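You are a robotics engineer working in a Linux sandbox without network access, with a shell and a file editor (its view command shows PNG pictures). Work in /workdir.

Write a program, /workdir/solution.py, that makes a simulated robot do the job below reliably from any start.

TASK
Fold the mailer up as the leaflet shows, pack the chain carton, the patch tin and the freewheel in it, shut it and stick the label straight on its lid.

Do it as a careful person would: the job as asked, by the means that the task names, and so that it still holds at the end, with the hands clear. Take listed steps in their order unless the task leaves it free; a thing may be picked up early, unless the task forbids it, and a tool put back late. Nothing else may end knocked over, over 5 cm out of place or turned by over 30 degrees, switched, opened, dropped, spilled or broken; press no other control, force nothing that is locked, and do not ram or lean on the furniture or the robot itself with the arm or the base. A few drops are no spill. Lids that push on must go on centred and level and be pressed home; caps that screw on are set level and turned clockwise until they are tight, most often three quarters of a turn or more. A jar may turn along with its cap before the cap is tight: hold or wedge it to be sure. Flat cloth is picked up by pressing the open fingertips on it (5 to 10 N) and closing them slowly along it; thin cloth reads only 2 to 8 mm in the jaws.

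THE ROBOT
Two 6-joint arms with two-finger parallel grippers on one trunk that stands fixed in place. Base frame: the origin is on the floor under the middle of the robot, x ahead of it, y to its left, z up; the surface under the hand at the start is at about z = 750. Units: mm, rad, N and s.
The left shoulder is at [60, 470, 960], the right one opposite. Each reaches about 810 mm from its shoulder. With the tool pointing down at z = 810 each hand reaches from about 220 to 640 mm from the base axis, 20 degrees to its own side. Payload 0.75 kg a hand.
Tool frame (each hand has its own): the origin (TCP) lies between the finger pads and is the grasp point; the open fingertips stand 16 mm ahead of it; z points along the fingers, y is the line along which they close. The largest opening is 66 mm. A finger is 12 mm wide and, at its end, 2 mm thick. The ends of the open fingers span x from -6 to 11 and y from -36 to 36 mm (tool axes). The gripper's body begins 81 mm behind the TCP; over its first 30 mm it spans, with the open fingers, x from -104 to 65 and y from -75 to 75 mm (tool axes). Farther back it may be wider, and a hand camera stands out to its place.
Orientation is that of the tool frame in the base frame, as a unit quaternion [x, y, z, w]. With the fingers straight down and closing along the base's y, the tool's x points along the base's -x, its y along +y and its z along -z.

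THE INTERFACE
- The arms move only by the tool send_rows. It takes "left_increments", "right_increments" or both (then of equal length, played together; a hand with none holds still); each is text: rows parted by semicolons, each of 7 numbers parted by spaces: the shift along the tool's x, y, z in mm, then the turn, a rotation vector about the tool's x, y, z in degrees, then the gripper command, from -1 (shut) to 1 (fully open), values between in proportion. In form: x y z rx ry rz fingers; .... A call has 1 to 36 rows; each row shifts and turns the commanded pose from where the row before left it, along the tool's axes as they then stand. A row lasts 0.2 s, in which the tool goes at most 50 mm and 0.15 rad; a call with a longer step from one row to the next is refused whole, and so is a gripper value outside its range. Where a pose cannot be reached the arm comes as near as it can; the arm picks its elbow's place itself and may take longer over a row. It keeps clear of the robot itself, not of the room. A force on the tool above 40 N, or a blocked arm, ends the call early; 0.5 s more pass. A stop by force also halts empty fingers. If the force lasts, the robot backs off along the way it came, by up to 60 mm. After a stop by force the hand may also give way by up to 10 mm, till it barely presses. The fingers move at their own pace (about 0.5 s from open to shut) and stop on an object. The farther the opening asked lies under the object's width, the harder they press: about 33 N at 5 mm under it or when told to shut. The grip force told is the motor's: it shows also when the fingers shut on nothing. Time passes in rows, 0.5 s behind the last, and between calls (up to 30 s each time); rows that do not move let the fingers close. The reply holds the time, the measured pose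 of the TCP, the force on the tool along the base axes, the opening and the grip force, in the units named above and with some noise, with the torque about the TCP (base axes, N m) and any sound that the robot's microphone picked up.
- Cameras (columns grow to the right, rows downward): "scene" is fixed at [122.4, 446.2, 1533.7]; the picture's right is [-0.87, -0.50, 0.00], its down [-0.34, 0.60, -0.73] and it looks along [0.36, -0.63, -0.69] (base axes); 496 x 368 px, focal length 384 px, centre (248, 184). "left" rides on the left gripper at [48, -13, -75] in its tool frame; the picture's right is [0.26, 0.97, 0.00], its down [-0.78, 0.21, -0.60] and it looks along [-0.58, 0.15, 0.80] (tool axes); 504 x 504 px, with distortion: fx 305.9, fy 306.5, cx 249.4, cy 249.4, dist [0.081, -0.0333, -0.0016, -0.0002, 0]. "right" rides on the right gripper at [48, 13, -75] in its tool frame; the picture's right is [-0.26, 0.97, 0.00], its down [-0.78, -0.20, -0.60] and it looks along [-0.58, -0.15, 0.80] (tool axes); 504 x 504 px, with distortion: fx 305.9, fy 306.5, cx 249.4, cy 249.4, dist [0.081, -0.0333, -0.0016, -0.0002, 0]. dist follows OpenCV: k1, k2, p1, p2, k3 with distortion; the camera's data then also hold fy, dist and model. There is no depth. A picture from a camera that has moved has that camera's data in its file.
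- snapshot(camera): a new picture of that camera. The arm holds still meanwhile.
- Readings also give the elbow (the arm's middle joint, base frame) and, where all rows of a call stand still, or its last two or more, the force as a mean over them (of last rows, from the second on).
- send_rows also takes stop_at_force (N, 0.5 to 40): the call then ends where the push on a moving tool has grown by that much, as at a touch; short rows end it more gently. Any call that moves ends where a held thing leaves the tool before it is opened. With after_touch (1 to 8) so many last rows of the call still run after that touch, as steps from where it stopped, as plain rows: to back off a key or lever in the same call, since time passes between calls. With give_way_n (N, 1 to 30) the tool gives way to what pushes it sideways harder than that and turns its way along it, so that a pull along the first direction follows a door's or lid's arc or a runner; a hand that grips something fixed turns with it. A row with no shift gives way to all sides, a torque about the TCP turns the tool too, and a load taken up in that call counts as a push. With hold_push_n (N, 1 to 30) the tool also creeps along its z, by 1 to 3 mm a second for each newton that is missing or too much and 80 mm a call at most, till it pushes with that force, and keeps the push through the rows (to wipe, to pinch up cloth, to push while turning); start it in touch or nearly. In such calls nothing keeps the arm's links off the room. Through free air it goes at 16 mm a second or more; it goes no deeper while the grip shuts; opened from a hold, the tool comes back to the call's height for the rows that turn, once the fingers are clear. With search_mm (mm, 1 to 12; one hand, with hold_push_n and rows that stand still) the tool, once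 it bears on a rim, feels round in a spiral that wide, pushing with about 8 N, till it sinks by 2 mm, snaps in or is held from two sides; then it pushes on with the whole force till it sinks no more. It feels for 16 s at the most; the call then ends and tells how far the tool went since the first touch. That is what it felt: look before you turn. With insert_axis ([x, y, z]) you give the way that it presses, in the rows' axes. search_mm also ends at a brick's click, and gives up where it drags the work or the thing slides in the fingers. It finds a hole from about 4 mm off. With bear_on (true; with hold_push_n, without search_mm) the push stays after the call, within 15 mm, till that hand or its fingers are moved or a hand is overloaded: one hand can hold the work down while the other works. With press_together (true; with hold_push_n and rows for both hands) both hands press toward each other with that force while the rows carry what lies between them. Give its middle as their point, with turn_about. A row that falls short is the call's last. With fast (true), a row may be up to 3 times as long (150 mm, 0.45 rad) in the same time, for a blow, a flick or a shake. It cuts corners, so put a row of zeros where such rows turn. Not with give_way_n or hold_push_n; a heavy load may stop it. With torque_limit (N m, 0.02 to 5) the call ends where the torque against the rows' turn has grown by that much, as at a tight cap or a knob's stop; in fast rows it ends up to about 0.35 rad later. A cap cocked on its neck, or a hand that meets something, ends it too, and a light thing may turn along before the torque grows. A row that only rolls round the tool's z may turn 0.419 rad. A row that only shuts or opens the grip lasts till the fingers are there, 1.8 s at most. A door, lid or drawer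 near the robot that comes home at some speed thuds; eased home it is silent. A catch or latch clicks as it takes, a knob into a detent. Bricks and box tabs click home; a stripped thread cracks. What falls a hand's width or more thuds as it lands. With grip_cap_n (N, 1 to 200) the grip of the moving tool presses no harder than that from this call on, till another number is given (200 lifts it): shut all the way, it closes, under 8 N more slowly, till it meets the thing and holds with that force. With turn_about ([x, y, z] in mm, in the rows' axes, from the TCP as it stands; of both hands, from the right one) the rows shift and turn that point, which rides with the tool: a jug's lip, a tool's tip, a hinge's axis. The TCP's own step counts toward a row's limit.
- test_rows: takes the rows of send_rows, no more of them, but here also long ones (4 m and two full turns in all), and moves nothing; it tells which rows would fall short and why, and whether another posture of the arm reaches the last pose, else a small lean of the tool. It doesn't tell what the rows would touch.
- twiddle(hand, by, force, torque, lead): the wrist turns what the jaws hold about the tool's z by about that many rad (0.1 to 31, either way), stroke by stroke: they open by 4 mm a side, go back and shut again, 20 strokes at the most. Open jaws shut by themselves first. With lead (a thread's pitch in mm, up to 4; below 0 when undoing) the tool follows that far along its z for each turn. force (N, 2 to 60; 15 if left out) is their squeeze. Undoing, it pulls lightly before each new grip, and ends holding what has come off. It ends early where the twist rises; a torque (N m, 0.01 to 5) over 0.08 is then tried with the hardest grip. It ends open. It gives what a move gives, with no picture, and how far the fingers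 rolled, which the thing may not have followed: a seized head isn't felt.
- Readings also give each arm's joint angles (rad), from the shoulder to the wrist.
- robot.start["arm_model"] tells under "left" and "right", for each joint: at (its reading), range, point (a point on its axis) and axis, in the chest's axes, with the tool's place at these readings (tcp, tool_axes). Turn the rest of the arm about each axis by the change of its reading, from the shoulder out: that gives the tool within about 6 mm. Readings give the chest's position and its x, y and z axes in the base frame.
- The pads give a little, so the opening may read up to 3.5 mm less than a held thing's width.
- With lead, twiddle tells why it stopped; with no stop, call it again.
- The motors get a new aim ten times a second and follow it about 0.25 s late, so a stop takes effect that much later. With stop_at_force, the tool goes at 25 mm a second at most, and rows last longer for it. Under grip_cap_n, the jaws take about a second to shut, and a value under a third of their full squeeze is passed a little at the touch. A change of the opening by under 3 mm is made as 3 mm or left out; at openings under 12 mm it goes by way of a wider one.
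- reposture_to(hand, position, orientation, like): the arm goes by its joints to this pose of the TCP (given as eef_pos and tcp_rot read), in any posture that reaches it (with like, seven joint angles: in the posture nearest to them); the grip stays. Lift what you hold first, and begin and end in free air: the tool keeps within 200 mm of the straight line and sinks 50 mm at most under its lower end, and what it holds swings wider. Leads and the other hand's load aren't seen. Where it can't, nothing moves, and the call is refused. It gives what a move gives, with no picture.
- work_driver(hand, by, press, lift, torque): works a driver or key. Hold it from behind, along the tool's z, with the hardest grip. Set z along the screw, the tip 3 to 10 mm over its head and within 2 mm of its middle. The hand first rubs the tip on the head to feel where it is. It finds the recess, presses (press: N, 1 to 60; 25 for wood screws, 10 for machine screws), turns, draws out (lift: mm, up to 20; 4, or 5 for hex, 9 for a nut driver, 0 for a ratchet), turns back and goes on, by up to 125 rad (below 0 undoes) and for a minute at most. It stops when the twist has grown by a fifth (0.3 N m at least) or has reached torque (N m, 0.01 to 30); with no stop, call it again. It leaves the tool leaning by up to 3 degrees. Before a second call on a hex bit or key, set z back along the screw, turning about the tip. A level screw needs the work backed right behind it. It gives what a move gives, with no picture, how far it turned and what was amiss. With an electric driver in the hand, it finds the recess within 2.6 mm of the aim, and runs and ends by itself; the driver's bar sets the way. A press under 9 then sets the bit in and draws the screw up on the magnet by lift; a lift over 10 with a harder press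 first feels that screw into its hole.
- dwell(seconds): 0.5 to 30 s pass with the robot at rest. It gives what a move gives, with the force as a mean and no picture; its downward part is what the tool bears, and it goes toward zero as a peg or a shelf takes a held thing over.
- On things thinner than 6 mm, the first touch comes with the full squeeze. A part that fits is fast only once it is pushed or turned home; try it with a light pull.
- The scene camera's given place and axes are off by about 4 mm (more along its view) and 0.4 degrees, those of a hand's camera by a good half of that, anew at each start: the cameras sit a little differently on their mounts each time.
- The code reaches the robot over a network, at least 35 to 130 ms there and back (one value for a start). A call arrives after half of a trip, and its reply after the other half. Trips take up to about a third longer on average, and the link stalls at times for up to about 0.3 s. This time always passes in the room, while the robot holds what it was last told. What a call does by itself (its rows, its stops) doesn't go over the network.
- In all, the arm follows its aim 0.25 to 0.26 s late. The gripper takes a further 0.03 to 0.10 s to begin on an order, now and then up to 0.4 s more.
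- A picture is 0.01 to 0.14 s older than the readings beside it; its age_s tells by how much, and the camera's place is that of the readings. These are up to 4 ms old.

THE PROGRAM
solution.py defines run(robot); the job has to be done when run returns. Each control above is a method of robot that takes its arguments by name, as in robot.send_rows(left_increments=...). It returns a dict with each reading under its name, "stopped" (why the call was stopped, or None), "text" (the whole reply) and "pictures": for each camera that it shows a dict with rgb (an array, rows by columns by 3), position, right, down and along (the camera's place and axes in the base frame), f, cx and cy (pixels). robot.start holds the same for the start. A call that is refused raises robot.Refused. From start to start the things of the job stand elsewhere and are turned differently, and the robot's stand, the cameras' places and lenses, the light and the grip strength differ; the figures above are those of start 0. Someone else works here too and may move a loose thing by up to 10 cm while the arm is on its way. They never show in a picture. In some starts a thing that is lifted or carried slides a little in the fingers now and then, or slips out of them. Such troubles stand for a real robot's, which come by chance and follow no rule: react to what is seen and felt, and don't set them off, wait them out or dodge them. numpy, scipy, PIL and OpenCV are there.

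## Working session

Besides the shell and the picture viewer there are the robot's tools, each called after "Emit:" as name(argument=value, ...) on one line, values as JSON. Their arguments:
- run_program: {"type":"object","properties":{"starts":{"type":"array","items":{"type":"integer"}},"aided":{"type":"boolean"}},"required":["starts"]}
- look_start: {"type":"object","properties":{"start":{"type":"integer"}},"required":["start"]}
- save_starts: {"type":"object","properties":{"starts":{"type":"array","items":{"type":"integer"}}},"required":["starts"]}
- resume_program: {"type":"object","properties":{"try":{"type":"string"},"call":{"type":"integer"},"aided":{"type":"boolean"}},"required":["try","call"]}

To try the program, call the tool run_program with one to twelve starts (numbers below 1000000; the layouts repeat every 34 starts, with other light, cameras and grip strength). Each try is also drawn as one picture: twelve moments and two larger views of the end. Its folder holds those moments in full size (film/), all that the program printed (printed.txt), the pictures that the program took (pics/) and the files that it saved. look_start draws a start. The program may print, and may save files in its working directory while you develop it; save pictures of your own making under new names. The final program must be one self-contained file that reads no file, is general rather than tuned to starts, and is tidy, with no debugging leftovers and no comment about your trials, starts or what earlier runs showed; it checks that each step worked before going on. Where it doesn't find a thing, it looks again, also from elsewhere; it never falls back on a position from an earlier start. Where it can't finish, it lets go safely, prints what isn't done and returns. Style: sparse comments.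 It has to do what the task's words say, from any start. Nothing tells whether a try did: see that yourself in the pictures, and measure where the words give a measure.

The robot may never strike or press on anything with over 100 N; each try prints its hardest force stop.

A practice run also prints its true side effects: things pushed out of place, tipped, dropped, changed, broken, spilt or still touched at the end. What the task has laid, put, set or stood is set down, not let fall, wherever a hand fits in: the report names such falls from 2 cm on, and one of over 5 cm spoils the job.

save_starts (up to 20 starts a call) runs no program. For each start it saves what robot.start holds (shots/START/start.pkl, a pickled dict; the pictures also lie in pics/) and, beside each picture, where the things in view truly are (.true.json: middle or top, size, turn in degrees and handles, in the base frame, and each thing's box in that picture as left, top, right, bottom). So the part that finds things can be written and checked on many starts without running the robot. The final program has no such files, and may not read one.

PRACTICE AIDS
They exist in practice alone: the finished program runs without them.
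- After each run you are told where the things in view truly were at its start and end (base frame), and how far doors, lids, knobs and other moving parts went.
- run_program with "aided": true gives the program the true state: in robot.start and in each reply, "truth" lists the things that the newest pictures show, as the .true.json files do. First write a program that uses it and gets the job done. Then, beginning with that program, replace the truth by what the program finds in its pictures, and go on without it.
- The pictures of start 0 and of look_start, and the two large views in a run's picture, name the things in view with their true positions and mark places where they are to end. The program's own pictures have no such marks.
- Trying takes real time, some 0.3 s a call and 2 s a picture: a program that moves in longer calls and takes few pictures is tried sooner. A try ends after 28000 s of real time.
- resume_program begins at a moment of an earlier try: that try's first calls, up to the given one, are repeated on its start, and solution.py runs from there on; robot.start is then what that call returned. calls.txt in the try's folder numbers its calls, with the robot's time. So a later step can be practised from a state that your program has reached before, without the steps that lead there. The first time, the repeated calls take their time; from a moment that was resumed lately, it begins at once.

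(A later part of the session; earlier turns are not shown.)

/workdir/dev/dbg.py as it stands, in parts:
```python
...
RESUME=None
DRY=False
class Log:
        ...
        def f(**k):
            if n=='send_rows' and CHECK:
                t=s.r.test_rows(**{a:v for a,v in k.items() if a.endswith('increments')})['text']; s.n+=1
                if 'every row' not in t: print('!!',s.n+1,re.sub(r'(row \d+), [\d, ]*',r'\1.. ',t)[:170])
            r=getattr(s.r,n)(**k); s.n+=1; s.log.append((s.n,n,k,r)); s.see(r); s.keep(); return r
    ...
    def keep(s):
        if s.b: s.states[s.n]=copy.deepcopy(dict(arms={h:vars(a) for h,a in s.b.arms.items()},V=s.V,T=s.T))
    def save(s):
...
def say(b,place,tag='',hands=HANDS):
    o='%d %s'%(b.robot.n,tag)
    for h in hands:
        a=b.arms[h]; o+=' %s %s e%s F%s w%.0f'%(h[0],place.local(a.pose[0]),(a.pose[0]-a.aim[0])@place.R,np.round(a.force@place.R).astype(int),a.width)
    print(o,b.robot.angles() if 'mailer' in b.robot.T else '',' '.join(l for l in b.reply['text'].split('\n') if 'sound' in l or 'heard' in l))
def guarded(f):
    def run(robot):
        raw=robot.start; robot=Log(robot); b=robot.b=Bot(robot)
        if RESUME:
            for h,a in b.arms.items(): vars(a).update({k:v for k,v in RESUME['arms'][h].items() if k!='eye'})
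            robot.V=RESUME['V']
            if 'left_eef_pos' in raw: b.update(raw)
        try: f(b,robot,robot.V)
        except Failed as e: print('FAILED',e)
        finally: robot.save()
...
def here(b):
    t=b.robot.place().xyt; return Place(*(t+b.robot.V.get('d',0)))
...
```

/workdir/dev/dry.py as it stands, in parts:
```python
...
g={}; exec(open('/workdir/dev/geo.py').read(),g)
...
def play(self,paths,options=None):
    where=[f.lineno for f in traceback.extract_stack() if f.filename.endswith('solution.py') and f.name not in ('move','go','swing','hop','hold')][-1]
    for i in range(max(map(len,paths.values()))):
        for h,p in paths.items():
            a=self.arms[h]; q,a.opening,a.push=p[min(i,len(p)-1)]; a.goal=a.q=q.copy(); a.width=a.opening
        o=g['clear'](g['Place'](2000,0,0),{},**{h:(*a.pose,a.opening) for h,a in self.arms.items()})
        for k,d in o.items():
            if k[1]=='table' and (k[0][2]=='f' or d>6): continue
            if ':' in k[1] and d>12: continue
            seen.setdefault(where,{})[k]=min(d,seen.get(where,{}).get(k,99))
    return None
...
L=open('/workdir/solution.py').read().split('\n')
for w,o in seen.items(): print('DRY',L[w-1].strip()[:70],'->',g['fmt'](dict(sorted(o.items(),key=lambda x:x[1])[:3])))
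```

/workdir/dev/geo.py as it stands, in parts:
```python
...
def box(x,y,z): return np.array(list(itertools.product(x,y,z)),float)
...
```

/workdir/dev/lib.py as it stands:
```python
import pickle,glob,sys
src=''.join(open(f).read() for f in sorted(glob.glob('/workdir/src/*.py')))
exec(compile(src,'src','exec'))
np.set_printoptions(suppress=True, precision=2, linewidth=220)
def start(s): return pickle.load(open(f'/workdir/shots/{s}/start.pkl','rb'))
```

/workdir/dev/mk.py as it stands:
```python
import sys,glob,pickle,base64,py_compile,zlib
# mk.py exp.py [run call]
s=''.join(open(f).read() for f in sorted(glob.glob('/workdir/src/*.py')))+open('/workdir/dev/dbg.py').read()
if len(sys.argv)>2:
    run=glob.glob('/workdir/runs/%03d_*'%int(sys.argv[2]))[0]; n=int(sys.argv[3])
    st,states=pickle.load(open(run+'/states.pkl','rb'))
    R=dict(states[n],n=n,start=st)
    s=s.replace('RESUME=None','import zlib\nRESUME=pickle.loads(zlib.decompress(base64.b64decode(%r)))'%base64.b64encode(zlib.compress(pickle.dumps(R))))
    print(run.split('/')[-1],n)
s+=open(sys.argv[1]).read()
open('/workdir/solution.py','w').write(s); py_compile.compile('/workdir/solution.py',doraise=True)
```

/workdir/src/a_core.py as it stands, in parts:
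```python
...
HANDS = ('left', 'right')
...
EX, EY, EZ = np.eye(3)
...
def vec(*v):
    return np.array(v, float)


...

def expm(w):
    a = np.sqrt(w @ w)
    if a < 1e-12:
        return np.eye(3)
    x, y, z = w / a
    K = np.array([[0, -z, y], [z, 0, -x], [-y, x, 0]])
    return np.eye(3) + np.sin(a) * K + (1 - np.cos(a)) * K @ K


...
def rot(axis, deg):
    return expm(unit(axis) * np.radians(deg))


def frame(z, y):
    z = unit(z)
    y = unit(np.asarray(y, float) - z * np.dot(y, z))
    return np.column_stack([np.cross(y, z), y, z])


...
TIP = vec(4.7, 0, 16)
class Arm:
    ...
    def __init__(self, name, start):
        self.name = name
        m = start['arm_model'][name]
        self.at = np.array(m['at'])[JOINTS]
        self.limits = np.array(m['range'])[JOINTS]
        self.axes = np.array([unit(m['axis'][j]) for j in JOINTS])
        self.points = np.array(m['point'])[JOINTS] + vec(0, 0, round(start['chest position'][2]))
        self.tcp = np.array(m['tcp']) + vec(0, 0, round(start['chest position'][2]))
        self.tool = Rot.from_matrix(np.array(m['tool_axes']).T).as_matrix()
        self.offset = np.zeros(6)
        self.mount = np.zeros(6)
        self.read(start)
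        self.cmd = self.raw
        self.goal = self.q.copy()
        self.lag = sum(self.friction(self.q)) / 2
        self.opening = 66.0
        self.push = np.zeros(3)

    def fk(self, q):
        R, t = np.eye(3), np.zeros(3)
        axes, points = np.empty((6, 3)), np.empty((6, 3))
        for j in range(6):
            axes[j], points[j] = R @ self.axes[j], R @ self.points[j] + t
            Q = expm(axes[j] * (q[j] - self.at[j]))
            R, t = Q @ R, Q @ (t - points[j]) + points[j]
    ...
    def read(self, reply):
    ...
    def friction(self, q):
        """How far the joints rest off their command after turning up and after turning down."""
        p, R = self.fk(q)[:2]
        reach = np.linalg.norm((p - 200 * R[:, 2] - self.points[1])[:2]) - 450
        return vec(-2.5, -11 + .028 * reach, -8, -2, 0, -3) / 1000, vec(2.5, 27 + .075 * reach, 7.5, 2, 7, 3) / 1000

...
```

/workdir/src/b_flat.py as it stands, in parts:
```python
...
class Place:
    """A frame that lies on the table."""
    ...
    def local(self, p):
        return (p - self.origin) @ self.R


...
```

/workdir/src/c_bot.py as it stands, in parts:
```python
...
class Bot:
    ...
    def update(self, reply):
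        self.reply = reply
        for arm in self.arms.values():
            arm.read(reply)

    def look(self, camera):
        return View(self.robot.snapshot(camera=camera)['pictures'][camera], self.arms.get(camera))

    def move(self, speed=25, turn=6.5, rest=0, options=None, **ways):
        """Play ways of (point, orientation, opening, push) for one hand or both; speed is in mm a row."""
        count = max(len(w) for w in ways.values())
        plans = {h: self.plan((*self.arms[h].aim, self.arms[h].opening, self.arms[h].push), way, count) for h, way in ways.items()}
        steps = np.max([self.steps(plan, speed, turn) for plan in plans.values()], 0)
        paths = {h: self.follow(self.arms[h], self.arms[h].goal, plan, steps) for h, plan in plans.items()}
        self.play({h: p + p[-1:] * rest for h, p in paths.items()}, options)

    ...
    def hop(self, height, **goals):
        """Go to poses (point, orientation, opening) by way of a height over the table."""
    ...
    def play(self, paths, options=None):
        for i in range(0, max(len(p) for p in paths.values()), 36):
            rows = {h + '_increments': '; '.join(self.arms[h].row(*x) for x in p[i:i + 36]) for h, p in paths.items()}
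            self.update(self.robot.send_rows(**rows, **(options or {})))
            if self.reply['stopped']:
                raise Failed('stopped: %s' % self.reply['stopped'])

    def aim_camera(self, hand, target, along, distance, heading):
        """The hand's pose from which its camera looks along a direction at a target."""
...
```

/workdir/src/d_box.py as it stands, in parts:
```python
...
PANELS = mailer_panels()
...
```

Emit:
resume_program(try="022_start19", call=59, aided=true)

```text
start 19: the program ran to its end; ended at 166 s after 44 calls; force stops 0; side effects: spares box is still touched; picture: runs/042_start19/film.png
truly, at the start (base frame, mm): mailer middle [372.0, -137.0, 751.0], turned -95.0 degrees; chain carton middle [560.0, 206.0, 759.0], turned 68.0 degrees; mailer inside top [376.0, -137.0, 753.0], turned -95.0 degrees; patch tin middle [429.0, 210.0, 758.0], turned 79.0 degrees; freewheel middle [348.0, 291.0, 758.0], turned 173.0 degrees; mailer left inner wall middle [390.0, 56.0, 751.0], turned to 0.0 degrees (shut 90.0, open 0.0); mailer left wall top middle [387.0, 22.0, 751.0], turned to 0.0 degrees (shut 90.0, open 0.0); mailer left outer wall middle [383.0, -13.0, 751.0], turned to -0.0 degrees (shut 90.0, open 0.0); mailer left front ear middle [296.0, -14.0, 751.0], turned to -0.0 degrees (shut 90.0, open 0.0); mailer front wall middle [284.0, -129.0, 751.0], turned to 0.0 degrees (shut 90.0, open 0.0); mailer right front ear middle [275.0, -243.0, 751.0], turned to -0.0 degrees (shut 90.0, open 0.0); mailer left back ear middle [469.0, -31.0, 751.0], turned to 0.0 degrees (shut 90.0, open 0.0); mailer right outer wall middle [360.0, -261.0, 751.0], turned to -0.0 degrees (shut 90.0, open 0.0); mailer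 back wall middle [460.0, -145.0, 751.0], turned to -0.0 degrees (shut 90.0, open 0.0); mailer right wall top middle [357.0, -296.0, 751.0], turned to 0.0 degrees (shut 90.0, open 0.0); mailer right back ear middle [447.0, -260.0, 751.0], turned to 0.0 degrees (shut 90.0, open 0.0)
truly, at the end (base frame, mm): mailer middle [420.0, -17.0, 752.0], turned -78.0 degrees; chain carton middle [560.0, 210.0, 759.0], turned 68.0 degrees; patch tin middle [439.0, 244.0, 758.0], turned 72.0 degrees; freewheel middle [348.0, 291.0, 758.0], turned 173.0 degrees; label middle [484.0, -493.0, 825.0], turned -111.0 degrees; mailer front wall middle [334.0, -36.0, 752.0], turned to 0.5 degrees (shut 90.0, open 0.0); mailer left front ear middle [310.0, 76.0, 752.0], turned to 0.6 degrees (shut 90.0, open 0.0); mailer right front ear middle [360.0, -148.0, 752.0], turned to 0.5 degrees (shut 90.0, open 0.0); mailer left outer wall middle [393.0, 105.0, 752.0], turned to 0.7 degrees (shut 90.0, open 0.0); mailer back wall middle [506.0, 2.0, 752.0], turned to -0.0 degrees (shut 90.0, open 0.0); mailer right outer wall middle [447.0, -139.0, 752.0], turned to 0.2 degrees (shut 90.0, open 0.0); mailer left wall top middle [385.0, 139.0, 752.0], turned to -0.1 degrees (shut 90.0, open 0.0); mailer left back ear middle [480.0, 114.0, 752.0], turned to 0.5 degrees (shut 90.0, open 0.0); mailer right wall top middle [454.0, -173.0, 752.0], turned to -0.3 degrees (shut 90.0, open 0.0); mailer left inner wall middle [378.0, 172.0, 753.0], turned to -0.1 degrees (shut 90.0, open 0.0); mailer right back ear middle [529.0, -111.0, 752.0], turned to 0.1 degrees (shut 90.0, open 0.0)
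truly, parts that move: mailer left inner wall turns from 90 (shut) to 0 (open) degrees: 0 at the start, -0.1 to 0.1 on the way, -0.1 at the end; mailer left wall top turns from 90 (shut) to 0 (open) degrees: 0 at the start, -0.1 to 0.3 on the way, -0.1 at the end; mailer left outer wall turns from 90 (shut) to 0 (open) degrees: -0 at the start, -0 to 0.8 on the way, 0.7 at the end; mailer left front ear turns from 90 (shut) to 0 (open) degrees: -0 at the start, -0 to 0.6 on the way, 0.6 at the end; mailer front wall turns from 90 (shut) to 0 (open) degrees: 0 at the start, 0 to 0.6 on the way, 0.5 at the end; mailer right front ear turns from 90 (shut) to 0 (open) degrees: -0 at the start, -0 to 0.5 on the way, 0.5 at the end; mailer left back ear turns from 90 (shut) to 0 (open) degrees: 0 at the start, 0 to 0.5 on the way, 0.5 at the end; mailer right outer wall turns from 90 (shut) to 0 (open) degrees: -0 at the start, -0 to 0.3 on the way, 0.2 at the end
69 closed r [ 32.8 -96.6   2.8] e[ 0.8 -2.  -0.2] F[ 4 -9  7] w44 [379 -30 751 y-91 t0]  
71 pried 7 r [ 35.5 -71.4  42.1] e[ 3.5 11.8  1.9] F[ 0  1 -6] w0 [383 -30 751 y-90 t0]  
73 off [383 -30 751 y-90 t0]  
79 closed r [ 32.6 -98.6   2.6] e[ 0.6 -4.  -0.4] F[  3 -14  14] w39 [383 -29 751 y-89 t0]  
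81 pried 10 r [ 37.1 -65.9  41.8] e[ 5.1 17.3  1.7] F[ 0  0 -6] w0 [396 -26 751 y-85 t0]  
83 off [396 -26 751 y-85 t0]  
89 closed r [ 34.3 -98.    2.8] e[ 2.3 -3.4 -0.2] F[  5 -13  16] w42 [396 -26 751 y-85 t0]  
91 pried 10 r [ 35.  -67.3  43.8] e[ 3.  15.9  3.6] F[ 0  0 -5] w12 [403 -23 751 y-83 t0]  
93 off [403 -23 751 y-83 t0]  
99 closed r [ 32.3 -98.5   1.6] e[ 0.3 -3.9 -1.4] F[ -1 -15  13] w21 [411 -20 751 y-80 t0]  
101 pried 14 r [ 39.5 -59.5  45.5] e[ 7.4 23.7  5.3] F[ 0  0 -6] w0 [420 -17 752 y-78 t0]  
103 off [420 -17 752 y-78 t0]
```

```bash
cd /workdir; cat > src/f_fold.py <<'E'


HAND = {-1: 'left', 1: 'right'}
FRONT, BACK = -1, 1
END = {FRONT: 'front', BACK: 'back'}


class Folder(Bot):
    """Strokes on the mailer. Side s is 1 for the right and -1 for the left; u counts outwards on that side."""

    def __init__(self, robot):
        super().__init__(robot)
        self.box, self.folds = None, dict.fromkeys(PANELS, 0.0)

    def at(self, s, u, v, z):
        return self.box((s * u, v, z))

    def towards(self, s, u, v, z):
        return self.box.R @ vec(s * u, v, z)

    def tool(self, s, out, back, roll):
        """Fingers down and closing along u, rolled about the vertical, the wrist leaning outwards and backwards."""
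        return self.box.R @ expm(np.radians(vec(-back, s * out, 0))) @ rot(EZ, s * roll) @ frame(-EZ, -EX)

    def finger(self, s, u, v, z, R, opening, which=1):
        """The hand's pose that puts the tip of its outer (1) or inner (-1) finger at a point."""
        across = R[:, 1] * np.sign(R[:, 1] @ self.towards(s, which, 0, 0))
        return self.at(s, u, v, z) - across * opening / 2, R, opening

    def do(self, s, way, speed=5, rest=0, cap=None):
        self.move(speed, rest=rest, options=cap and {'grip_cap_n': cap}, **{HAND[s]: way})

    def reach(self, s, pose, height):
        self.hop(height, **{HAND[s]: pose})

    def stand_by(self, s, height=150):
        self.reach(s, (self.at(s, 250, -40, height), self.tool(s, 10, 0, 0), 66), height)

    def hold(self, s, u, v, height=25):
        """Press the card to the table with the shut fingers."""
        p = self.at(s, u, v, 5)
        self.reach(s, (p + 12 * EZ, self.tool(s, 41, 10, -139), 0), height)
        self.do(s, [(p,), (None, None, None, -17 * EZ)], 8)

    def pry(self, s, u, v, radius, height=60, back=0):
        """Lift an edge off the table: the outer finger closes on it with a light, steady push and rises."""
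        def pose(angle, z=0):
            R = self.tool(s, 8.5 + .4 * angle, back, 0)
            return self.finger(s, u + 4 - radius * (1 - cosd(angle)), v, z + radius * sind(angle), R, 58)[:2]

        inwards = self.towards(s, -1, 0, 0)
        self.reach(s, (*pose(0, 10), 58), height)
        self.do(s, [pose(0, -1), (None, None, None, -4 * EZ)], 4)
        self.do(s, [(None, None, 0, 3 * inwards - 2 * EZ)], rest=5, cap=4)
        top = np.degrees(np.arcsin(27 / radius))
        self.do(s, [(*pose(0), None, 6 * inwards)] + [pose(a) for a in np.linspace(0, top, 6)[1:]], 2.5)

    def fold_back_ear(self, s):
        self.pry(s, 142.5, 82, 52)
        tips = (140, 22, 22), (110, 22, 20), (92, 26, 14), (72, 26, 10), (58, 17, 10), (55, 8, 10)
        way = [(*self.finger(s, u, 82, z, self.tool(s, out, 0, 0), 44), 0 * EZ) for u, z, out in tips]
        self.do(s, way + [(None, None, None, -6 * EZ)], 7, cap=200)
        self.wait(6)
        self.note('pressed')
        self.do(s, [way[4], way[3], self.finger(s, 110, 82, 50, self.tool(s, 10, 0, 0), 66), (self.at(s, 90, 82, 80),)], 15)
        self.folds[HAND[s] + ' back ear'] = 95

    def on_ear(self, s, end, wall, ear, R, r=26, l=41):
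        """The hand's place for a pinch r from the wall's crease and l from the ear's."""
        n = l * sind(ear)
        p = self.at(s, 90 + l * cosd(ear), end * (56.5 + r * cosd(wall) - n * sind(wall)), 1.3 + r * sind(wall) + n * cosd(wall))
        return p + 5 * R[:, 2], R

    def pinch_ear(self, s, end, lean):
        """Take an ear of a flat wall by its tip, standing it upright."""
        v = end * 86
        R = self.tool(s, 15, -5, 165)
        self.reach(s, self.finger(s, 152, v, 8, R, 60), 75)
        way = [self.finger(s, 135, v, 10, R, 60), self.finger(s, 112, v, 20, self.tool(s, 10, lean / 2, 172), 50),
               (*self.on_ear(s, end, 0, 90, self.tool(s, 0, lean, 180)), 14)]
        self.do(s, way, 7, cap=200)
        self.do(s, [(None, None, 0)], rest=3)

    def raise_wall(self, s, end, leans):
        """Swing a wall up by its pinched ear; past halfway a downward push on the ear holds it."""
        way = []
        for wall in range(10, 91, 10):
            R = self.tool(s, 0, np.interp(wall, (0, 45, 60, 90), leans), 180)
            up, inwards = np.interp(wall, (10, 25, 40, 60, 90), (2, 1, -2, -8, -10)), np.interp(wall, (10, 40, 60, 90), (1, 4, 3, 0))
            way.append((*self.on_ear(s, end, wall, 90, R), 0, self.towards(s, 0, -end * inwards, up)))
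        for i in (0, 3, 6):
            self.do(s, way[i:i + 3], 5)
            self.note('raise')
        self.folds[END[end]] = 90

    def unfold_front_ear(self, s):
        way = [(*self.on_ear(s, FRONT, 90, ear, self.tool(s, 0, 0, ear + 90)), 0, -9 * max(sind(ear), 0) * EZ)
               for ear in range(75, -46, -15)]
        self.do(s, way, 8)
        self.wait(2)
        self.do(s, [(None, None, 50)], rest=2)
        self.folds.update({'front': 48, HAND[s] + ' front ear': -5})

    def overfold_front(self, s, top, seconds):
        def tip(wall):
            if wall < 90:
                return self.at(s, -8, -56.5 - 63 * cosd(wall) - np.interp(wall, (60, 90), (8, 3)), 63 * sind(wall) - 26)
            return self.at(s, -8, -56.5 - 43 * cosd(wall) - 3 * sind(wall), 1.3 + 43 * sind(wall) - 3 * cosd(wall))

        start = self.folds['front']
        self.reach(s, (tip(start) + self.towards(s, 0, -16, 0), self.tool(s, 35, 8, -93), 0), 100)
        self.do(s, [(tip(a), None, None, self.towards(s, 0, sind(a), cosd(a)) * a / 30) for a in np.linspace(start, top, 9)], 6)
        self.wait(seconds)
        self.note('over')
        self.do(s, [(tip(a), None, None, 0 * EZ) for a in np.linspace(top, 70, 6)[1:]], 10)
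        self.folds['front'] = 88

    def fold_front_ear(self, s, top=163, seconds=10):
        name, wall = HAND[s] + ' front ear', self.folds['front']
        start = self.folds[name]
        poses = [self.on_ear(s, FRONT, w, ear, self.tool(s, 0, 0, ear - 90), 38, 38)
                 for w, ear in zip(np.r_[wall, [89] * 11], np.linspace(start, top, 12))]
        self.reach(s, (*poses[0], 36), 90)
        self.do(s, [(None, None, 0)], rest=3)
        self.do(s, poses[1:], 8)
        self.wait(seconds)
        self.note('ear over')
        self.do(s, poses[-2:6:-1] + [(None, None, 36)], 12, rest=1)
        self.folds[name] = 92

    def lift_side(self, s, top):
        self.pry(s, 224.3, 0, 120, 90)
        R = self.tool(s, 20, 0, 0)
        way = [(*self.finger(s, 93.3 + 105 * cosd(a), 0, 105 * sind(a), R, 60), 0 * EZ) for a in np.linspace(20, top, 6)]
        self.do(s, [(*self.finger(s, 222, 0, 18, R, 60), 0 * EZ)] + way, 8, cap=200)
        self.wait(3)
        self.note('side')
        self.do(s, [way[3], self.finger(s, 205, 0, 110, R, 66), self.finger(s, 205, 0, 140, R, 66)], 20)
        self.folds.update({HAND[s] + ' outer': .45 * top, HAND[s] + ' top': 8, HAND[s] + ' inner': 8})

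    def wait(self, seconds):
        self.update(self.robot.dwell(seconds=seconds))

    def note(self, tag):
        pass
E
python3 - <<'E'
s=open('/workdir/src/a_core.py').read()
s=s.replace('''def expm(w):''','''def sind(deg):
    return np.sin(np.radians(deg))


def cosd(deg):
    return np.cos(np.radians(deg))


def expm(w):''',1)
open('/workdir/src/a_core.py','w').write(s)
s=open('/workdir/dev/dbg.py').read()
s=s.replace("b=robot.b=Bot(robot)","b=robot.b=Dev(robot)")
s=s.replace("V=s.V,T=s.T))","V=s.V,T=s.T,mem={k:(v.xyt if isinstance(v,Place) else v) for k,v in vars(s.b).items() if k not in ('robot','reply','arms','views')}))")
s=s.replace("            robot.V=RESUME['V']\n","            robot.V=RESUME['V']; vars(b).update(RESUME.get('mem',{})); b.box=b.box is not None and Place(*b.box) or None\n")
s+='''
NAMES={n:('mailer '+{'front':'front wall','back':'back wall','lid':'lid','flap':'lid flap'}.get(n,n.replace('outer','outer wall').replace('inner','inner wall').replace('top','wall top').replace('wing','lid wing'))) for n in PANELS if n!='base'}
class Dev(Folder):
    def note(s,tag,hands=None):
        s.robot.keep()
        if not DRY: say(s,s.box,tag,[h for h in HANDS if h==s.last] if hands is None else hands)
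    def do(s,side,*a,**k):
        s.last=HAND[side]; Folder.do(s,side,*a,**k)
    def sense(s,tag=''):
        if DRY:
            s.box=s.box or here(s); return
        s.look('scene'); s.box=here(s)
        for n,t in NAMES.items():
            if t in s.robot.fresh: s.folds[n]=s.robot.T[t]['now']
        s.note('== '+tag,[])
'''
open('/workdir/dev/dbg.py','w').write(s)
s=open('/workdir/dev/dry.py').read()
s=s.replace("f.name not in ('move','go','swing','hop','hold')","f.name not in ('move','go','swing','hop','do','reach')").replace("g['Place'](2000,0,0),{},","getattr(self,'box',None) or g['Place'](2000,0,0),self.folds,")
s=s.replace("            if k[1]=='table' and (k[0][2]=='f' or d>6): continue","            if (k[1]=='table' or k[1] in g['PANELS']) and ((k[0][2]=='f' and (k[1]=='table' or 'reach' not in stack)) or d>(1 if k[0][2]=='f' else 6)): continue")
s=s.replace("    for i in range(max(map(len","    stack=[f.name for f in traceback.extract_stack()]; where=(where,[f.lineno for f in traceback.extract_stack() if f.name=='run'][-1])\n    for i in range(max(map(len")
s=s.replace("L[w-1].strip()[:70]","L[w[1]-1].strip()[:28],'|',L[w[0]-1].strip()[:34]")
open('/workdir/dev/dry.py','w').write(s)
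E
grep -o '"name": "[^"]*"' -h shots/*/pics/*.true.json | sort | uniq -c | sort -rn | head -30
cat > dev/e28.py <<'E'
@guarded
def run(b,robot,V):
    b.sense()
    b.hold(-1,30,85,60); b.fold_back_ear(1); b.sense('RB')
    b.hold(-1,30,-82); b.pry(1,142.5,-82,52,70); b.note('pry')
    b.do(1,[(None,None,66,0*EZ),b.finger(1,155,-82,50,b.tool(1,15,0,0),66)],12,cap=200); b.sense('RF')
    b.hold(-1,30,-25); b.pinch_ear(1,FRONT,-20); b.note('pinch')
    b.raise_wall(1,FRONT,(-20,25,25,0)); b.sense('up')
    b.unfold_front_ear(1); b.stand_by(1,120); b.sense('unfolded')
    b.hold(-1,28,25); b.overfold_front(1,156,15); b.stand_by(1,120); b.sense('front')
    b.fold_front_ear(1); b.stand_by(1,120); b.sense('RF')
    b.hold(-1,10,0); b.lift_side(1,85); b.sense('side')
E
python3 dev/mk.py dev/e28.py 22 59 && python3 dev/dry.py
```

```text
    102 "name": "patch tin"
    102 "name": "mailer"
    102 "name": "mailer inside"
    102 "name": "freewheel"
    102 "name": "chain carton"
     99 "name": "mailer right outer wall"
     99 "name": "mailer right back ear"
     99 "name": "label"
     90 "name": "mailer back wall"
     87 "name": "mailer right wall top"
     84 "name": "mailer left outer wall"
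     81 "name": "mailer left inner wall"
     69 "name": "mailer front wall"
     66 "name": "mailer left wall top"
     63 "name": "mailer left front ear"
     60 "name": "mailer left back ear"
     57 "name": "mailer right front ear"
     48 "name": "mailer right inner wall"
     45 "name": "mailer lid"
     42 "name": "mailer right lid wing"
     21 "name": "mailer left lid wing"
      6 "name": "mailer tuck flap"
      6 "name": "label feeder"
022_start19 59
DRY b.hold(-1,30,85,60); b.fold_ | self.reach(s, (*pose(0, 10), 58),  -> l:f-|back -0 l:f+|back 1
DRY b.hold(-1,30,-82); b.pry(1,1 | self.reach(s, (p + 12 * EZ, self.t -> l:f-|back -0 l:f+|back 1
DRY b.hold(-1,30,-82); b.pry(1,1 | self.reach(s, (*pose(0, 10), 58),  -> l:f-|front -0 l:f-|base -0 l:f+|front 1
DRY b.hold(-1,30,-25); b.pinch_e | self.reach(s, (p + 12 * EZ, self.t -> l:f-|front -0 l:f-|base -0 l:f+|front 1
DRY b.hold(-1,30,-25); b.pinch_e | self.reach(s, self.finger(s, 152,  -> l:f-|base -0 l:f+|base 1
DRY b.unfold_front_ear(1); b.sta | self.reach(s, (self.at(s, 250, -40 -> r:f+|front -4 r:f+|right front ear -3 l:f-|base -0
DRY b.hold(-1,28,25); b.overfold | self.reach(s, (p + 12 * EZ, self.t -> l:f-|base -0 l:f+|base 1
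DRY b.hold(-1,28,25); b.overfold | self.reach(s, (tip(start) + self.t -> r:f+|front -3 l:f-|base -0 l:f+|base 1
DRY b.hold(-1,28,25); b.overfold | self.reach(s, (self.at(s, 250, -40 -> r:f+|front -5 l:f-|base -0 l:f+|base 1
DRY b.fold_front_ear(1); b.stand | self.reach(s, (*poses[0], 36), 90) -> l:f-|base -0 l:f+|base 1
DRY b.fold_front_ear(1); b.stand | self.do(s, poses[1:], 8) -> l:rail|r:d405 1
DRY b.fold_front_ear(1); b.stand | self.do(s, poses[-2:6:-1] + [(None -> l:rail|r:d405 1
DRY b.fold_front_ear(1); b.stand | self.reach(s, (self.at(s, 250, -40 -> l:f-|base -0 l:f+|base 1
DRY b.hold(-1,10,0); b.lift_side | self.reach(s, (p + 12 * EZ, self.t -> l:f-|base -0 l:f+|base 1
DRY b.hold(-1,10,0); b.lift_side | self.do(s, [(p,), (None, None, Non -> l:d405|left front ear 2
DRY b.hold(-1,10,0); b.lift_side | self.reach(s, (*pose(0, 10), 58),  -> l:f-|base -0 l:f-|left outer -0 l:f+|base 1
DRY b.hold(-1,10,0); b.lift_side | self.do(s, [pose(0, -1), (None, No -> l:d405|left front ear 2
DRY b.hold(-1,10,0); b.lift_side | self.do(s, [(None, None, 0, 3 * in -> l:d405|left front ear 2
DRY b.hold(-1,10,0); b.lift_side | self.do(s, [(*pose(0), None, 6 * i -> l:d405|left front ear 2
DRY b.hold(-1,10,0); b.lift_side | self.do(s, [(*self.finger(s, 222,  -> l:d405|left front ear 2
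DRY b.hold(-1,10,0); b.lift_side | self.do(s, [way[3], self.finger(s, -> l:d405|left front ear 2
```

```bash
cd /workdir; python3 - <<'E'
s=open('/workdir/dev/dry.py').read()
s=s.replace("(k[1]=='table' or 'reach' not in stack))","(k[1]=='table' or 'reach' not in stack or k[0][0] not in [h[0] for h in paths] or i<4))")
open('/workdir/dev/dry.py','w').write(s)
s=open('/workdir/dev/dbg.py').read()
s=s.replace("'flap':'lid flap'","'flap':'tuck flap'")
open('/workdir/dev/dbg.py','w').write(s)
E
sed -i 's/b.hold(-1,28,25)/b.hold(-1,35,25)/; s/    b.fold_front_ear(1)/    b.hold(-1,55,35); b.fold_front_ear(1)/; s/b.hold(-1,10,0)/b.hold(-1,10,18)/' dev/e28.py; python3 dev/mk.py dev/e28.py 22 59 && python3 dev/dry.py
```

```text
022_start19 59
DRY b.hold(-1,30,-82); b.pry(1,1 | self.reach(s, (p + 12 * EZ, self.t -> l:f-|back -0 l:f+|back 1
DRY b.hold(-1,30,-25); b.pinch_e | self.reach(s, (p + 12 * EZ, self.t -> l:f-|front -0 l:f-|base -0 l:f+|front 1
DRY b.hold(-1,35,25); b.overfold | self.reach(s, (p + 12 * EZ, self.t -> l:f-|base -0 l:f+|base 1
DRY b.hold(-1,35,25); b.overfold | self.reach(s, (tip(start) + self.t -> r:f+|front -3
DRY b.hold(-1,55,35); b.fold_fro | self.reach(s, (p + 12 * EZ, self.t -> l:f-|base -0 l:f+|base 1
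DRY b.hold(-1,10,18); b.lift_sid | self.reach(s, (p + 12 * EZ, self.t -> l:f-|base -0 l:f+|base 1
DRY b.hold(-1,10,18); b.lift_sid | self.do(s, [(p,), (None, None, Non -> l:d405|left front ear 4
DRY b.hold(-1,10,18); b.lift_sid | self.reach(s, (*pose(0, 10), 58),  -> l:d405|left front ear 4
DRY b.hold(-1,10,18); b.lift_sid | self.do(s, [pose(0, -1), (None, No -> l:d405|left front ear 4
DRY b.hold(-1,10,18); b.lift_sid | self.do(s, [(None, None, 0, 3 * in -> l:d405|left front ear 4
DRY b.hold(-1,10,18); b.lift_sid | self.do(s, [(*pose(0), None, 6 * i -> l:d405|left front ear 4
DRY b.hold(-1,10,18); b.lift_sid | self.do(s, [(*self.finger(s, 222,  -> l:d405|left front ear 4
DRY b.hold(-1,10,18); b.lift_sid | self.do(s, [way[3], self.finger(s, -> l:d405|left front ear 4
```

```bash
cd /workdir; sed -i 's/i<4))/i<9))/' dev/dry.py; sed -i 's/np.interp(wall, (60, 90), (8, 3))/np.interp(wall, (55, 90), (16, 3))/; s/self.towards(s, 0, -16, 0), self.tool(s, 35, 8, -93)/self.towards(s, 0, -14, 0), self.tool(s, 35, 8, -93)/' src/f_fold.py; sed -i 's/b.hold(-1,10,18)/b.hold(-1,10,24)/' dev/e28.py; python3 dev/mk.py dev/e28.py 22 59 && python3 dev/dry.py
```

```text
022_start19 59
DRY b.hold(-1,10,24); b.lift_sid | self.do(s, [(p,), (None, None, Non -> l:d405|left front ear 6
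DRY b.hold(-1,10,24); b.lift_sid | self.reach(s, (*pose(0, 10), 58),  -> l:d405|left front ear 6
DRY b.hold(-1,10,24); b.lift_sid | self.do(s, [pose(0, -1), (None, No -> l:d405|left front ear 6
DRY b.hold(-1,10,24); b.lift_sid | self.do(s, [(None, None, 0, 3 * in -> l:d405|left front ear 6
DRY b.hold(-1,10,24); b.lift_sid | self.do(s, [(*pose(0), None, 6 * i -> l:d405|left front ear 6
DRY b.hold(-1,10,24); b.lift_sid | self.do(s, [(*self.finger(s, 222,  -> l:d405|left front ear 6
DRY b.hold(-1,10,24); b.lift_sid | self.do(s, [way[3], self.finger(s, -> l:d405|left front ear 6
```

Emit:
resume_program(try="022_start19", call=59, aided=true)

```text
start 19: the program ran to its end; ended at 173 s after 42 calls; force stops 1, the hardest at 40 N; side effects: none; picture: runs/043_start19/film.png
truly, at the start (base frame, mm): mailer middle [372.0, -137.0, 751.0], turned -95.0 degrees; chain carton middle [560.0, 206.0, 759.0], turned 68.0 degrees; mailer inside top [376.0, -137.0, 753.0], turned -95.0 degrees; patch tin middle [429.0, 210.0, 758.0], turned 79.0 degrees; freewheel middle [348.0, 291.0, 758.0], turned 173.0 degrees; mailer left inner wall middle [390.0, 56.0, 751.0], turned to 0.0 degrees (shut 90.0, open 0.0); mailer left wall top middle [387.0, 22.0, 751.0], turned to 0.0 degrees (shut 90.0, open 0.0); mailer left outer wall middle [383.0, -13.0, 751.0], turned to -0.0 degrees (shut 90.0, open 0.0); mailer left front ear middle [296.0, -14.0, 751.0], turned to -0.0 degrees (shut 90.0, open 0.0); mailer front wall middle [284.0, -129.0, 751.0], turned to 0.0 degrees (shut 90.0, open 0.0); mailer right front ear middle [275.0, -243.0, 751.0], turned to -0.0 degrees (shut 90.0, open 0.0); mailer left back ear middle [469.0, -31.0, 751.0], turned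 to 0.0 degrees (shut 90.0, open 0.0); mailer right outer wall middle [360.0, -261.0, 751.0], turned to -0.0 degrees (shut 90.0, open 0.0); mailer back wall middle [460.0, -145.0, 751.0], turned to -0.0 degrees (shut 90.0, open 0.0); mailer right wall top middle [357.0, -296.0, 751.0], turned to 0.0 degrees (shut 90.0, open 0.0); mailer right back ear middle [447.0, -260.0, 751.0], turned to 0.0 degrees (shut 90.0, open 0.0)
truly, at the end (base frame, mm): mailer middle [387.0, -22.0, 751.0], turned -95.0 degrees; chain carton middle [560.0, 206.0, 759.0], turned 68.0 degrees; mailer inside top [391.0, -22.0, 753.0], turned -95.0 degrees; patch tin middle [440.0, 242.0, 758.0], turned 79.0 degrees; freewheel middle [348.0, 291.0, 758.0], turned 173.0 degrees; label middle [484.0, -493.0, 825.0], turned -111.0 degrees; mailer right front ear middle [290.0, -127.0, 757.0], turned to 13.0 degrees (shut 90.0, open 0.0); mailer front wall middle [299.0, -13.0, 752.0], turned to 0.1 degrees (shut 90.0, open 0.0); mailer right outer wall middle [375.0, -146.0, 752.0], turned to 0.6 degrees (shut 90.0, open 0.0); mailer right wall top middle [372.0, -181.0, 752.0], turned to 0.1 degrees (shut 90.0, open 0.0); mailer left outer wall middle [398.0, 103.0, 752.0], turned to 0.1 degrees (shut 90.0, open 0.0); mailer left front ear middle [311.0, 101.0, 752.0], turned to 0.4 degrees (shut 90.0, open 0.0); mailer right inner wall middle [369.0, -215.0, 753.0], turned to -0.1 degrees (shut 90.0, open 0.0); mailer back wall middle [475.0, -30.0, 752.0], turned to 0.0 degrees (shut 90.0, open 0.0); mailer left wall top middle [402.0, 138.0, 752.0], turned to 0.1 degrees (shut 90.0, open 0.0); mailer left back ear middle [484.0, 85.0, 752.0], turned to 0.4 degrees (shut 90.0, open 0.0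)
truly, parts that move: mailer left inner wall turns from 90 (shut) to 0 (open) degrees: 0 at the start, 0 to 0.1 on the way, 0.1 at the end; mailer left wall top turns from 90 (shut) to 0 (open) degrees: 0 at the start, 0 to 0.3 on the way, 0.1 at the end; mailer left outer wall turns from 90 (shut) to 0 (open) degrees: -0 at the start, -0 to 0.1 on the way, 0.1 at the end; mailer left front ear turns from 90 (shut) to 0 (open) degrees: -0 at the start, -0 to 0.4 on the way, 0.4 at the end; mailer front wall turns from 90 (shut) to 0 (open) degrees: 0 at the start, 0 to 0.1 on the way, 0.1 at the end; mailer right front ear turns from 90 (shut) to 0 (open) degrees: -0 at the start, -0 to 33.2 on the way, 13 at the end; mailer left back ear turns from 90 (shut) to 0 (open) degrees: 0 at the start, 0 to 0.4 on the way, 0.4 at the end; mailer right outer wall turns from 90 (shut) to 0 (open) degrees: -0 at the start, -0 to 0.6 on the way, 0.6 at the end
60 ==  [379 -31 751 y-91 t0]  
75 pressed r [33.7 81.5  7.9] e[ 0.3 -0.5 -3.9] F[-1  1  7] w44 [380 -30 752 y-91 t0] RBE12 
78 == RB [380 -30 752 y-91 t0] RBE12 
90 pry r [110.9 -82.7  38.7] e[-1.  -0.7  1.3] F[ 0  6 -1] w53 [379 -30 752 y-90 t0] RBE12 RFE33 
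93 == RF [379 -30 752 y-90 t0] RFE11 
FAILED stopped: stopped in row 7 (left hand): the force on the tool passed its limit at 40 N (the readings are from after the stop); the commanded pose is now the measured one
```

```bash
cd /workdir; cat > dev/calls.py <<'E'
# calls.py run a b : readings of calls a..b in the blank's frame
import sys,glob,pickle
exec(open('/workdir/dev/lib.py').read())
run=glob.glob('/workdir/runs/%03d_*'%int(sys.argv[1]))[0]; L=pickle.load(open(run+'/log.pkl','rb')); np.set_printoptions(suppress=True,precision=1,linewidth=200)
for n,name,k,r in L:
    if int(sys.argv[2])<=n<=int(sys.argv[3]) and 'left_eef_pos' in r:
        m=[t for t in r.get('truth',[]) if t['name']=='mailer']; pl=Place(*m[0]['centre'][:2],np.radians(m[0]['yaw'])) if m else pl
        o='%d %s %s'%(n,name,[int(x) for x in (*pl.xyt[:2],np.degrees(pl.xyt[2]))])
        for h in HANDS:
            if h+'_increments' in k:
                R=Rot.from_quat(r[h+'_tcp_rot']).as_matrix()
                o+=' %s%d %s F%s w%.0f'%(h[0],k[h+'_increments'].count(';')+1,pl.local(r[h+'_eef_pos']+R@TIP),np.array(r[h+'_force'])@pl.R,r[h+'_gripper_width'])
        print(o,r.get('stopped') and r['stopped'][:30] or '')
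E
python3 dev/calls.py 43 76 110; tail -3 runs/043_start19/calls.txt | cut -c1-700
```

```text
77 send_rows [380, -30, -91] r9 [94.6 81.3 71.6] F[-7.7 10.3 -3.3] w66 
80 send_rows [379, -30, -91] l13 [-31.5 -70.2  18.6] F[2.4 3.3 1.8] w0 
82 send_rows [379, -30, -90] l8 [-33.3 -70.2  10. ] F[ 2.5  1.2 13.5] w0 
84 send_rows [379, -30, -90] r10 [122.  -81.4   9.9] F[-1.5  1.   2.9] w57 
86 send_rows [379, -30, -90] r5 [119.8 -81.6   0.8] F[ 2.4  1.7 15.6] w58 
88 send_rows [379, -30, -90] r7 [121.1 -81.5   0.8] F[ 6.1  2.  17.6] w55 
90 send_rows [379, -30, -90] r17 [110.7 -85.6  33.4] F[ 0.2  5.5 -1.4] w53 
92 send_rows [379, -30, -90] r4 [122.8 -82.7  50.9] F[-0.2  0.  -6. ] w66 
95 send_rows [379, -30, -90] l11 [-35.5 -15.8  25.1] F[-6.  -7.6  3. ] w0 
97 send_rows [379, -31, -90] l8 [-34.1 -16.7  10.5] F[-4.5 -2.5 19.4] w0 
99 send_rows [379, -31, -90] r27 [124.1 -77.9  12. ] F[-1.6  1.   4.3] w60 
101 send_rows [387, -22, -95] r9 [125.4 -76.9  10.3] F[-3.4  1.7 -1.2] w38 stopped in row 7 (left hand): 
99 170.7 s send_rows
100 170.8 s test_rows
101 172.7 s send_rows
```

```bash
cd /workdir; python3 - <<'E'
s=open('src/f_fold.py').read()
a=s.index("    def pry(self"); e=s.index("    def on_ear(self")
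s=s[:a]+'''    def pry(self, s, u, v, radius, roll, height):
        """Lift an edge off the table: the outer finger closes on it with a light, steady push and rises."""
        def pose(angle, z=0):
            R = self.tool(s, 8.5 + .12 * angle, 0, roll)
            return self.finger(s, u + 4 - radius * (1 - cosd(angle)), v, z + radius * sind(angle), R, 58)[:2]

        inwards = self.towards(s, -1, 0, 0)
        self.reach(s, (*pose(0, 10), 58), height)
        self.do(s, [pose(0, -1), (None, None, None, -4 * EZ)], 4)
        self.do(s, [(None, None, 0, 3 * inwards - 2 * EZ)], rest=5, cap=4)
        self.do(s, [(*pose(0), None, 6 * inwards)] + [pose(a) for a in np.linspace(0, 45, 7)[1:]], 2.5 + (radius > 60) * 1.5)
        self.note('pried')

    def stand_ear(self, s, end, lean):
        """Stand an ear of a flat wall upright and take it by its tip."""
        self.pry(s, 142.5, end * 84, 52, 175, 75)
        self.do(s, [(*self.on_ear(s, end, 0, 90, self.tool(s, 0, lean, 180)), 0, 0 * EZ)], 4, rest=4)
        self.do(s, [(None,)], rest=1, cap=200)
        self.note('pinched')

    def fold_back_ear(self, s):
        self.stand_ear(s, BACK, 0)
        tips = (93, 32, 2), (80, 30, 5), (66, 22, 8), (57, 14, 8), (54, 8, 8)
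        way = [self.finger(s, u, 84, z, self.tool(s, out, 0, 180), 36) for u, z, out in tips]
        self.do(s, way + [(None, None, None, -6 * EZ)], 7)
        self.wait(6)
        self.note('pressed')
        self.do(s, [(*way[3], 0 * EZ), way[2], way[1], self.finger(s, 110, 84, 45, self.tool(s, 0, 0, 180), 66)], 15)
        self.folds[HAND[s] + ' back ear'] = 95

'''+s[e:]
a=s.index("    def pinch_ear(self"); e=s.index("    def raise_wall(self")
s=s[:a]+s[e:]
a=s.index("        self.pry(s, 224.3"); e=s.index("        self.folds.update({HAND[s] + ' outer'")
s=s[:a]+'''        self.pry(s, 224.3, 0, 124, 0, 90)
        R = self.tool(s, 14, 0, 0)
        way = [(self.at(s, 93.3 + 112 * cosd(a), 0, 112 * sind(a)), R, 0, 0 * EZ) for a in np.linspace(58, top, 3)]
        self.do(s, way, 6)
        self.wait(3)
        self.note('side')
        self.do(s, [(way[0][0], R, 66), (self.at(s, 170, 0, 140),)], 15, cap=200)
'''+s[e:]
open('src/f_fold.py','w').write(s)
s=open('src/c_bot.py').read()
s=s.replace('''            if self.reply['stopped']:
                raise''','''            if self.reply['stopped']:
                for arm in self.arms.values():
                    arm.settle()
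                raise''')
open('src/c_bot.py','w').write(s)
s=open('src/a_core.py').read()
s=s.replace('''        self.cmd = self.raw
        self.goal = self.q.copy()
        self.lag = sum(self.friction(self.q)) / 2
        self.opening = 66.0
        self.push = np.zeros(3)
''','''        self.opening = 66.0
        self.settle()

    def settle(self):
        """Take the measured pose as the commanded one."""
        self.cmd, self.push = self.raw, np.zeros(3)
        self.goal = self.q.copy()
        self.lag = np.zeros(6)
''')
open('src/a_core.py','w').write(s)
E
git -C /workdir init -q 2>/dev/null; cat > dev/e28.py <<'E'
@guarded
def run(b,robot,V):
    b.sense()
    b.hold(-1,30,85,60); b.fold_back_ear(1); b.stand_by(1,100); b.sense('RB')
    b.hold(-1,30,-82); b.stand_ear(1,FRONT,-20)
    b.hold(-1,30,-25); b.sense()
    b.raise_wall(1,FRONT,(-20,25,25,0)); b.sense('up')
    b.unfold_front_ear(1); b.stand_by(1,120); b.sense('unfolded')
    b.hold(-1,35,25); b.overfold_front(1,156,15); b.stand_by(1,120); b.sense('front')
    b.hold(-1,55,35); b.fold_front_ear(1); b.stand_by(1,120); b.sense('RF')
    b.hold(-1,10,26); b.lift_side(1,85); b.sense('side')
E
python3 dev/mk.py dev/e28.py 22 59 && python3 dev/dry.py; grep -n "lag = " src/a_core.py
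```

```text
022_start19 59
89:        self.lag = np.zeros(6)
163:        self.lag = np.clip(self.lag - (q - self.goal) * (hi - lo) / .004, lo, hi)
```

Emit:
resume_program(try="022_start19", call=59, aided=true)

```text
start 19: the program ran to its end; ended at 299 s after 111 calls; force stops 0; side effects: spares box is still touched; picture: runs/044_start19/film.png
truly, at the start (base frame, mm): mailer middle [372.0, -137.0, 751.0], turned -95.0 degrees; chain carton middle [560.0, 206.0, 759.0], turned 68.0 degrees; mailer inside top [376.0, -137.0, 753.0], turned -95.0 degrees; patch tin middle [429.0, 210.0, 758.0], turned 79.0 degrees; freewheel middle [348.0, 291.0, 758.0], turned 173.0 degrees; mailer left inner wall middle [390.0, 56.0, 751.0], turned to 0.0 degrees (shut 90.0, open 0.0); mailer left wall top middle [387.0, 22.0, 751.0], turned to 0.0 degrees (shut 90.0, open 0.0); mailer left outer wall middle [383.0, -13.0, 751.0], turned to -0.0 degrees (shut 90.0, open 0.0); mailer left front ear middle [296.0, -14.0, 751.0], turned to -0.0 degrees (shut 90.0, open 0.0); mailer front wall middle [284.0, -129.0, 751.0], turned to 0.0 degrees (shut 90.0, open 0.0); mailer right front ear middle [275.0, -243.0, 751.0], turned to -0.0 degrees (shut 90.0, open 0.0); mailer left back ear middle [469.0, -31.0, 751.0], turned to 0.0 degrees (shut 90.0, open 0.0); mailer right outer wall middle [360.0, -261.0, 751.0], turned to -0.0 degrees (shut 90.0, open 0.0); mailer back wall middle [460.0, -145.0, 751.0], turned to -0.0 degrees (shut 90.0, open 0.0); mailer right wall top middle [357.0, -296.0, 751.0], turned to 0.0 degrees (shut 90.0, open 0.0); mailer right back ear middle [447.0, -260.0, 751.0], turned to 0.0 degrees (shut 90.0, open 0.0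)
truly, at the end (base frame, mm): mailer middle [412.0, -35.0, 751.0], turned -74.0 degrees; chain carton middle [559.0, 209.0, 759.0], turned 67.0 degrees; mailer inside top [416.0, -34.0, 753.0], turned -74.0 degrees; patch tin middle [436.0, 232.0, 758.0], turned 72.0 degrees; freewheel middle [348.0, 291.0, 758.0], turned 173.0 degrees; label middle [484.0, -493.0, 825.0], turned -111.0 degrees; mailer back wall middle [497.0, -11.0, 751.0], turned to 0.0 degrees (shut 90.0, open 0.0); mailer left outer wall middle [377.0, 85.0, 751.0], turned to 0.0 degrees (shut 90.0, open 0.0); mailer left back ear middle [464.0, 99.0, 752.0], turned to 0.2 degrees (shut 90.0, open 0.0); mailer front wall middle [327.0, -59.0, 752.0], turned to 0.1 degrees (shut 90.0, open 0.0); mailer left wall top middle [368.0, 119.0, 752.0], turned to 0.1 degrees (shut 90.0, open 0.0); mailer left front ear middle [297.0, 52.0, 752.0], turned to 0.1 degrees (shut 90.0, open 0.0); mailer lid middle [580.0, 13.0, 751.0], turned to -0.0 degrees (shut 90.0, open 0.0); mailer right back ear middle [526.0, -119.0, 763.0], turned to 28.5 degrees (shut 90.0, open 0.0); mailer right wall top middle [456.0, -189.0, 752.0], turned to 0.0 degrees (shut 90.0, open 0.0); mailer right inner wall middle [465.0, -222.0, 752.0], turned to -0.0 degrees (shut 90.0, open 0.0)
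truly, parts that move: mailer left inner wall turns from 90 (shut) to 0 (open) degrees: 0 at the start, 0 to 0.1 on the way, 0 at the end; mailer left wall top turns from 90 (shut) to 0 (open) degrees: 0 at the start, 0 to 0.3 on the way, 0.1 at the end; mailer left outer wall turns from 90 (shut) to 0 (open) degrees: -0 at the start, -0 to 0.1 on the way, 0 at the end; mailer left front ear turns from 90 (shut) to 0 (open) degrees: -0 at the start, -0 to 0.1 on the way, 0.1 at the end; mailer front wall turns from 90 (shut) to 0 (open) degrees: 0 at the start, 0 to 0.1 on the way, 0.1 at the end; mailer right front ear turns from 90 (shut) to 0 (open) degrees: -0 at the start, -0.1 to 71.8 on the way, 71.6 at the end; mailer left back ear turns from 90 (shut) to 0 (open) degrees: 0 at the start, 0 to 0.2 on the way, 0.2 at the end; mailer right outer wall turns from 90 (shut) to 0 (open) degrees: -0 at the start, -0 to 0.1 on the way, 0 at the end
60 ==  [379 -31 751 y-91 t0]  
72 pried r [97.2 85.3 52.2] e[-6.1 -1.3  8.5] F[ 4 -1  1] w35 [380 -30 752 y-90 t0] RBE61 
76 pinched r [90.  83.3 38.2] e[0.  0.8 0.9] F[ 6 -6  2] w0 [380 -30 752 y-90 t0] RBE29 
79 pressed r [37.9 85.8  6.8] e[ 1.7  1.8 -3.7] F[ 7 -7  6] w37 [380 -30 752 y-90 t0] RBE29 
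84 == RB [380 -30 752 y-90 t0] RBE29 
96 pried r [ 96.5 -83.2  45.9] e[-6.7 -1.7  2.2] F[-3  2 -5] w30 [380 -30 752 y-90 t0] RFE8 
100 pinched r [ 87.5 -80.8  39.2] e[-2.5 -0.1  1.6] F[ 7 -2  3] w0 [380 -30 752 y-90 t0] RFE8 
105 ==  [380 -30 751 y-90 t0] RFE8 
107 raise r [ 91.5 -53.7  46. ] e[1.5 5.7 1.1] F[ 7 -6  1] w0 [380 -30 751 y-90 t0] RFE8 
109 raise r [ 93.  -31.3  34. ] e[ 3.   4.8 -5.8] F[ 7 -9  2] w0 [380 -30 751 y-90 t0] RBE29 RFE8 
111 raise r [ 95.3 -19.6  11.3] e[  5.3  -4.1 -11. ] F[-8  7 -5] w0 [380 -30 751 y-90 t0] RBE29 RFE8 
112 == up [380 -30 751 y-90 t0] RBE29 RFE8 
120 == unfolded [380 -30 751 y-90 t0] RFE8 
!! 126 right hand would fall short: row 17.. (row 17: the arm would meet the robot's body; short by 8.0 mm and 0.0 rad; no clear posture reaches the last pose from here; it does
!! 128 right hand would fall short: row 1 (row 1: the arm would meet the robot's body; short by 30.0 mm and 0.017 rad; another posture of the arm reaches the last pose)
129 over r [  -7.4 -149.6   14.4] e[   0.6 -131.2   -7.1] F[ 2 -1  1] w0 [381 -32 751 y-90 t0] RFE8 
!! 131 right hand would fall short: row 7.. (row 7: the arm would meet the robot's body; short by 8.0 mm and 0.0 rad; no clear posture reaches the last pose from here)
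134 == front [381 -32 751 y-90 t0] RBE29 
147 ear over r [ 52.6 -54.7  33.6] e[-1.  -8.6 -0.8] F[-5  4 -3] w0 [416 -30 751 y-75 t0] RFE72 
152 == RF [415 -30 751 y-75 t0] RBE28 RFE72 
164 pried r [151.   -3.4  97.7] e[-12.8  -3.3   3. ] F[-2  9 -2] w0 [412 -35 751 y-74 t0] RBE28 RFE72 
167 side r [102.6  -0.1 112. ] e[-0.5 -0.1  0.4] F[ 4 -9  0] w0 [412 -35 751 y-74 t0] RBE28 RFE72 
170 == side [412 -35 751 y-74 t0] RBE28
```

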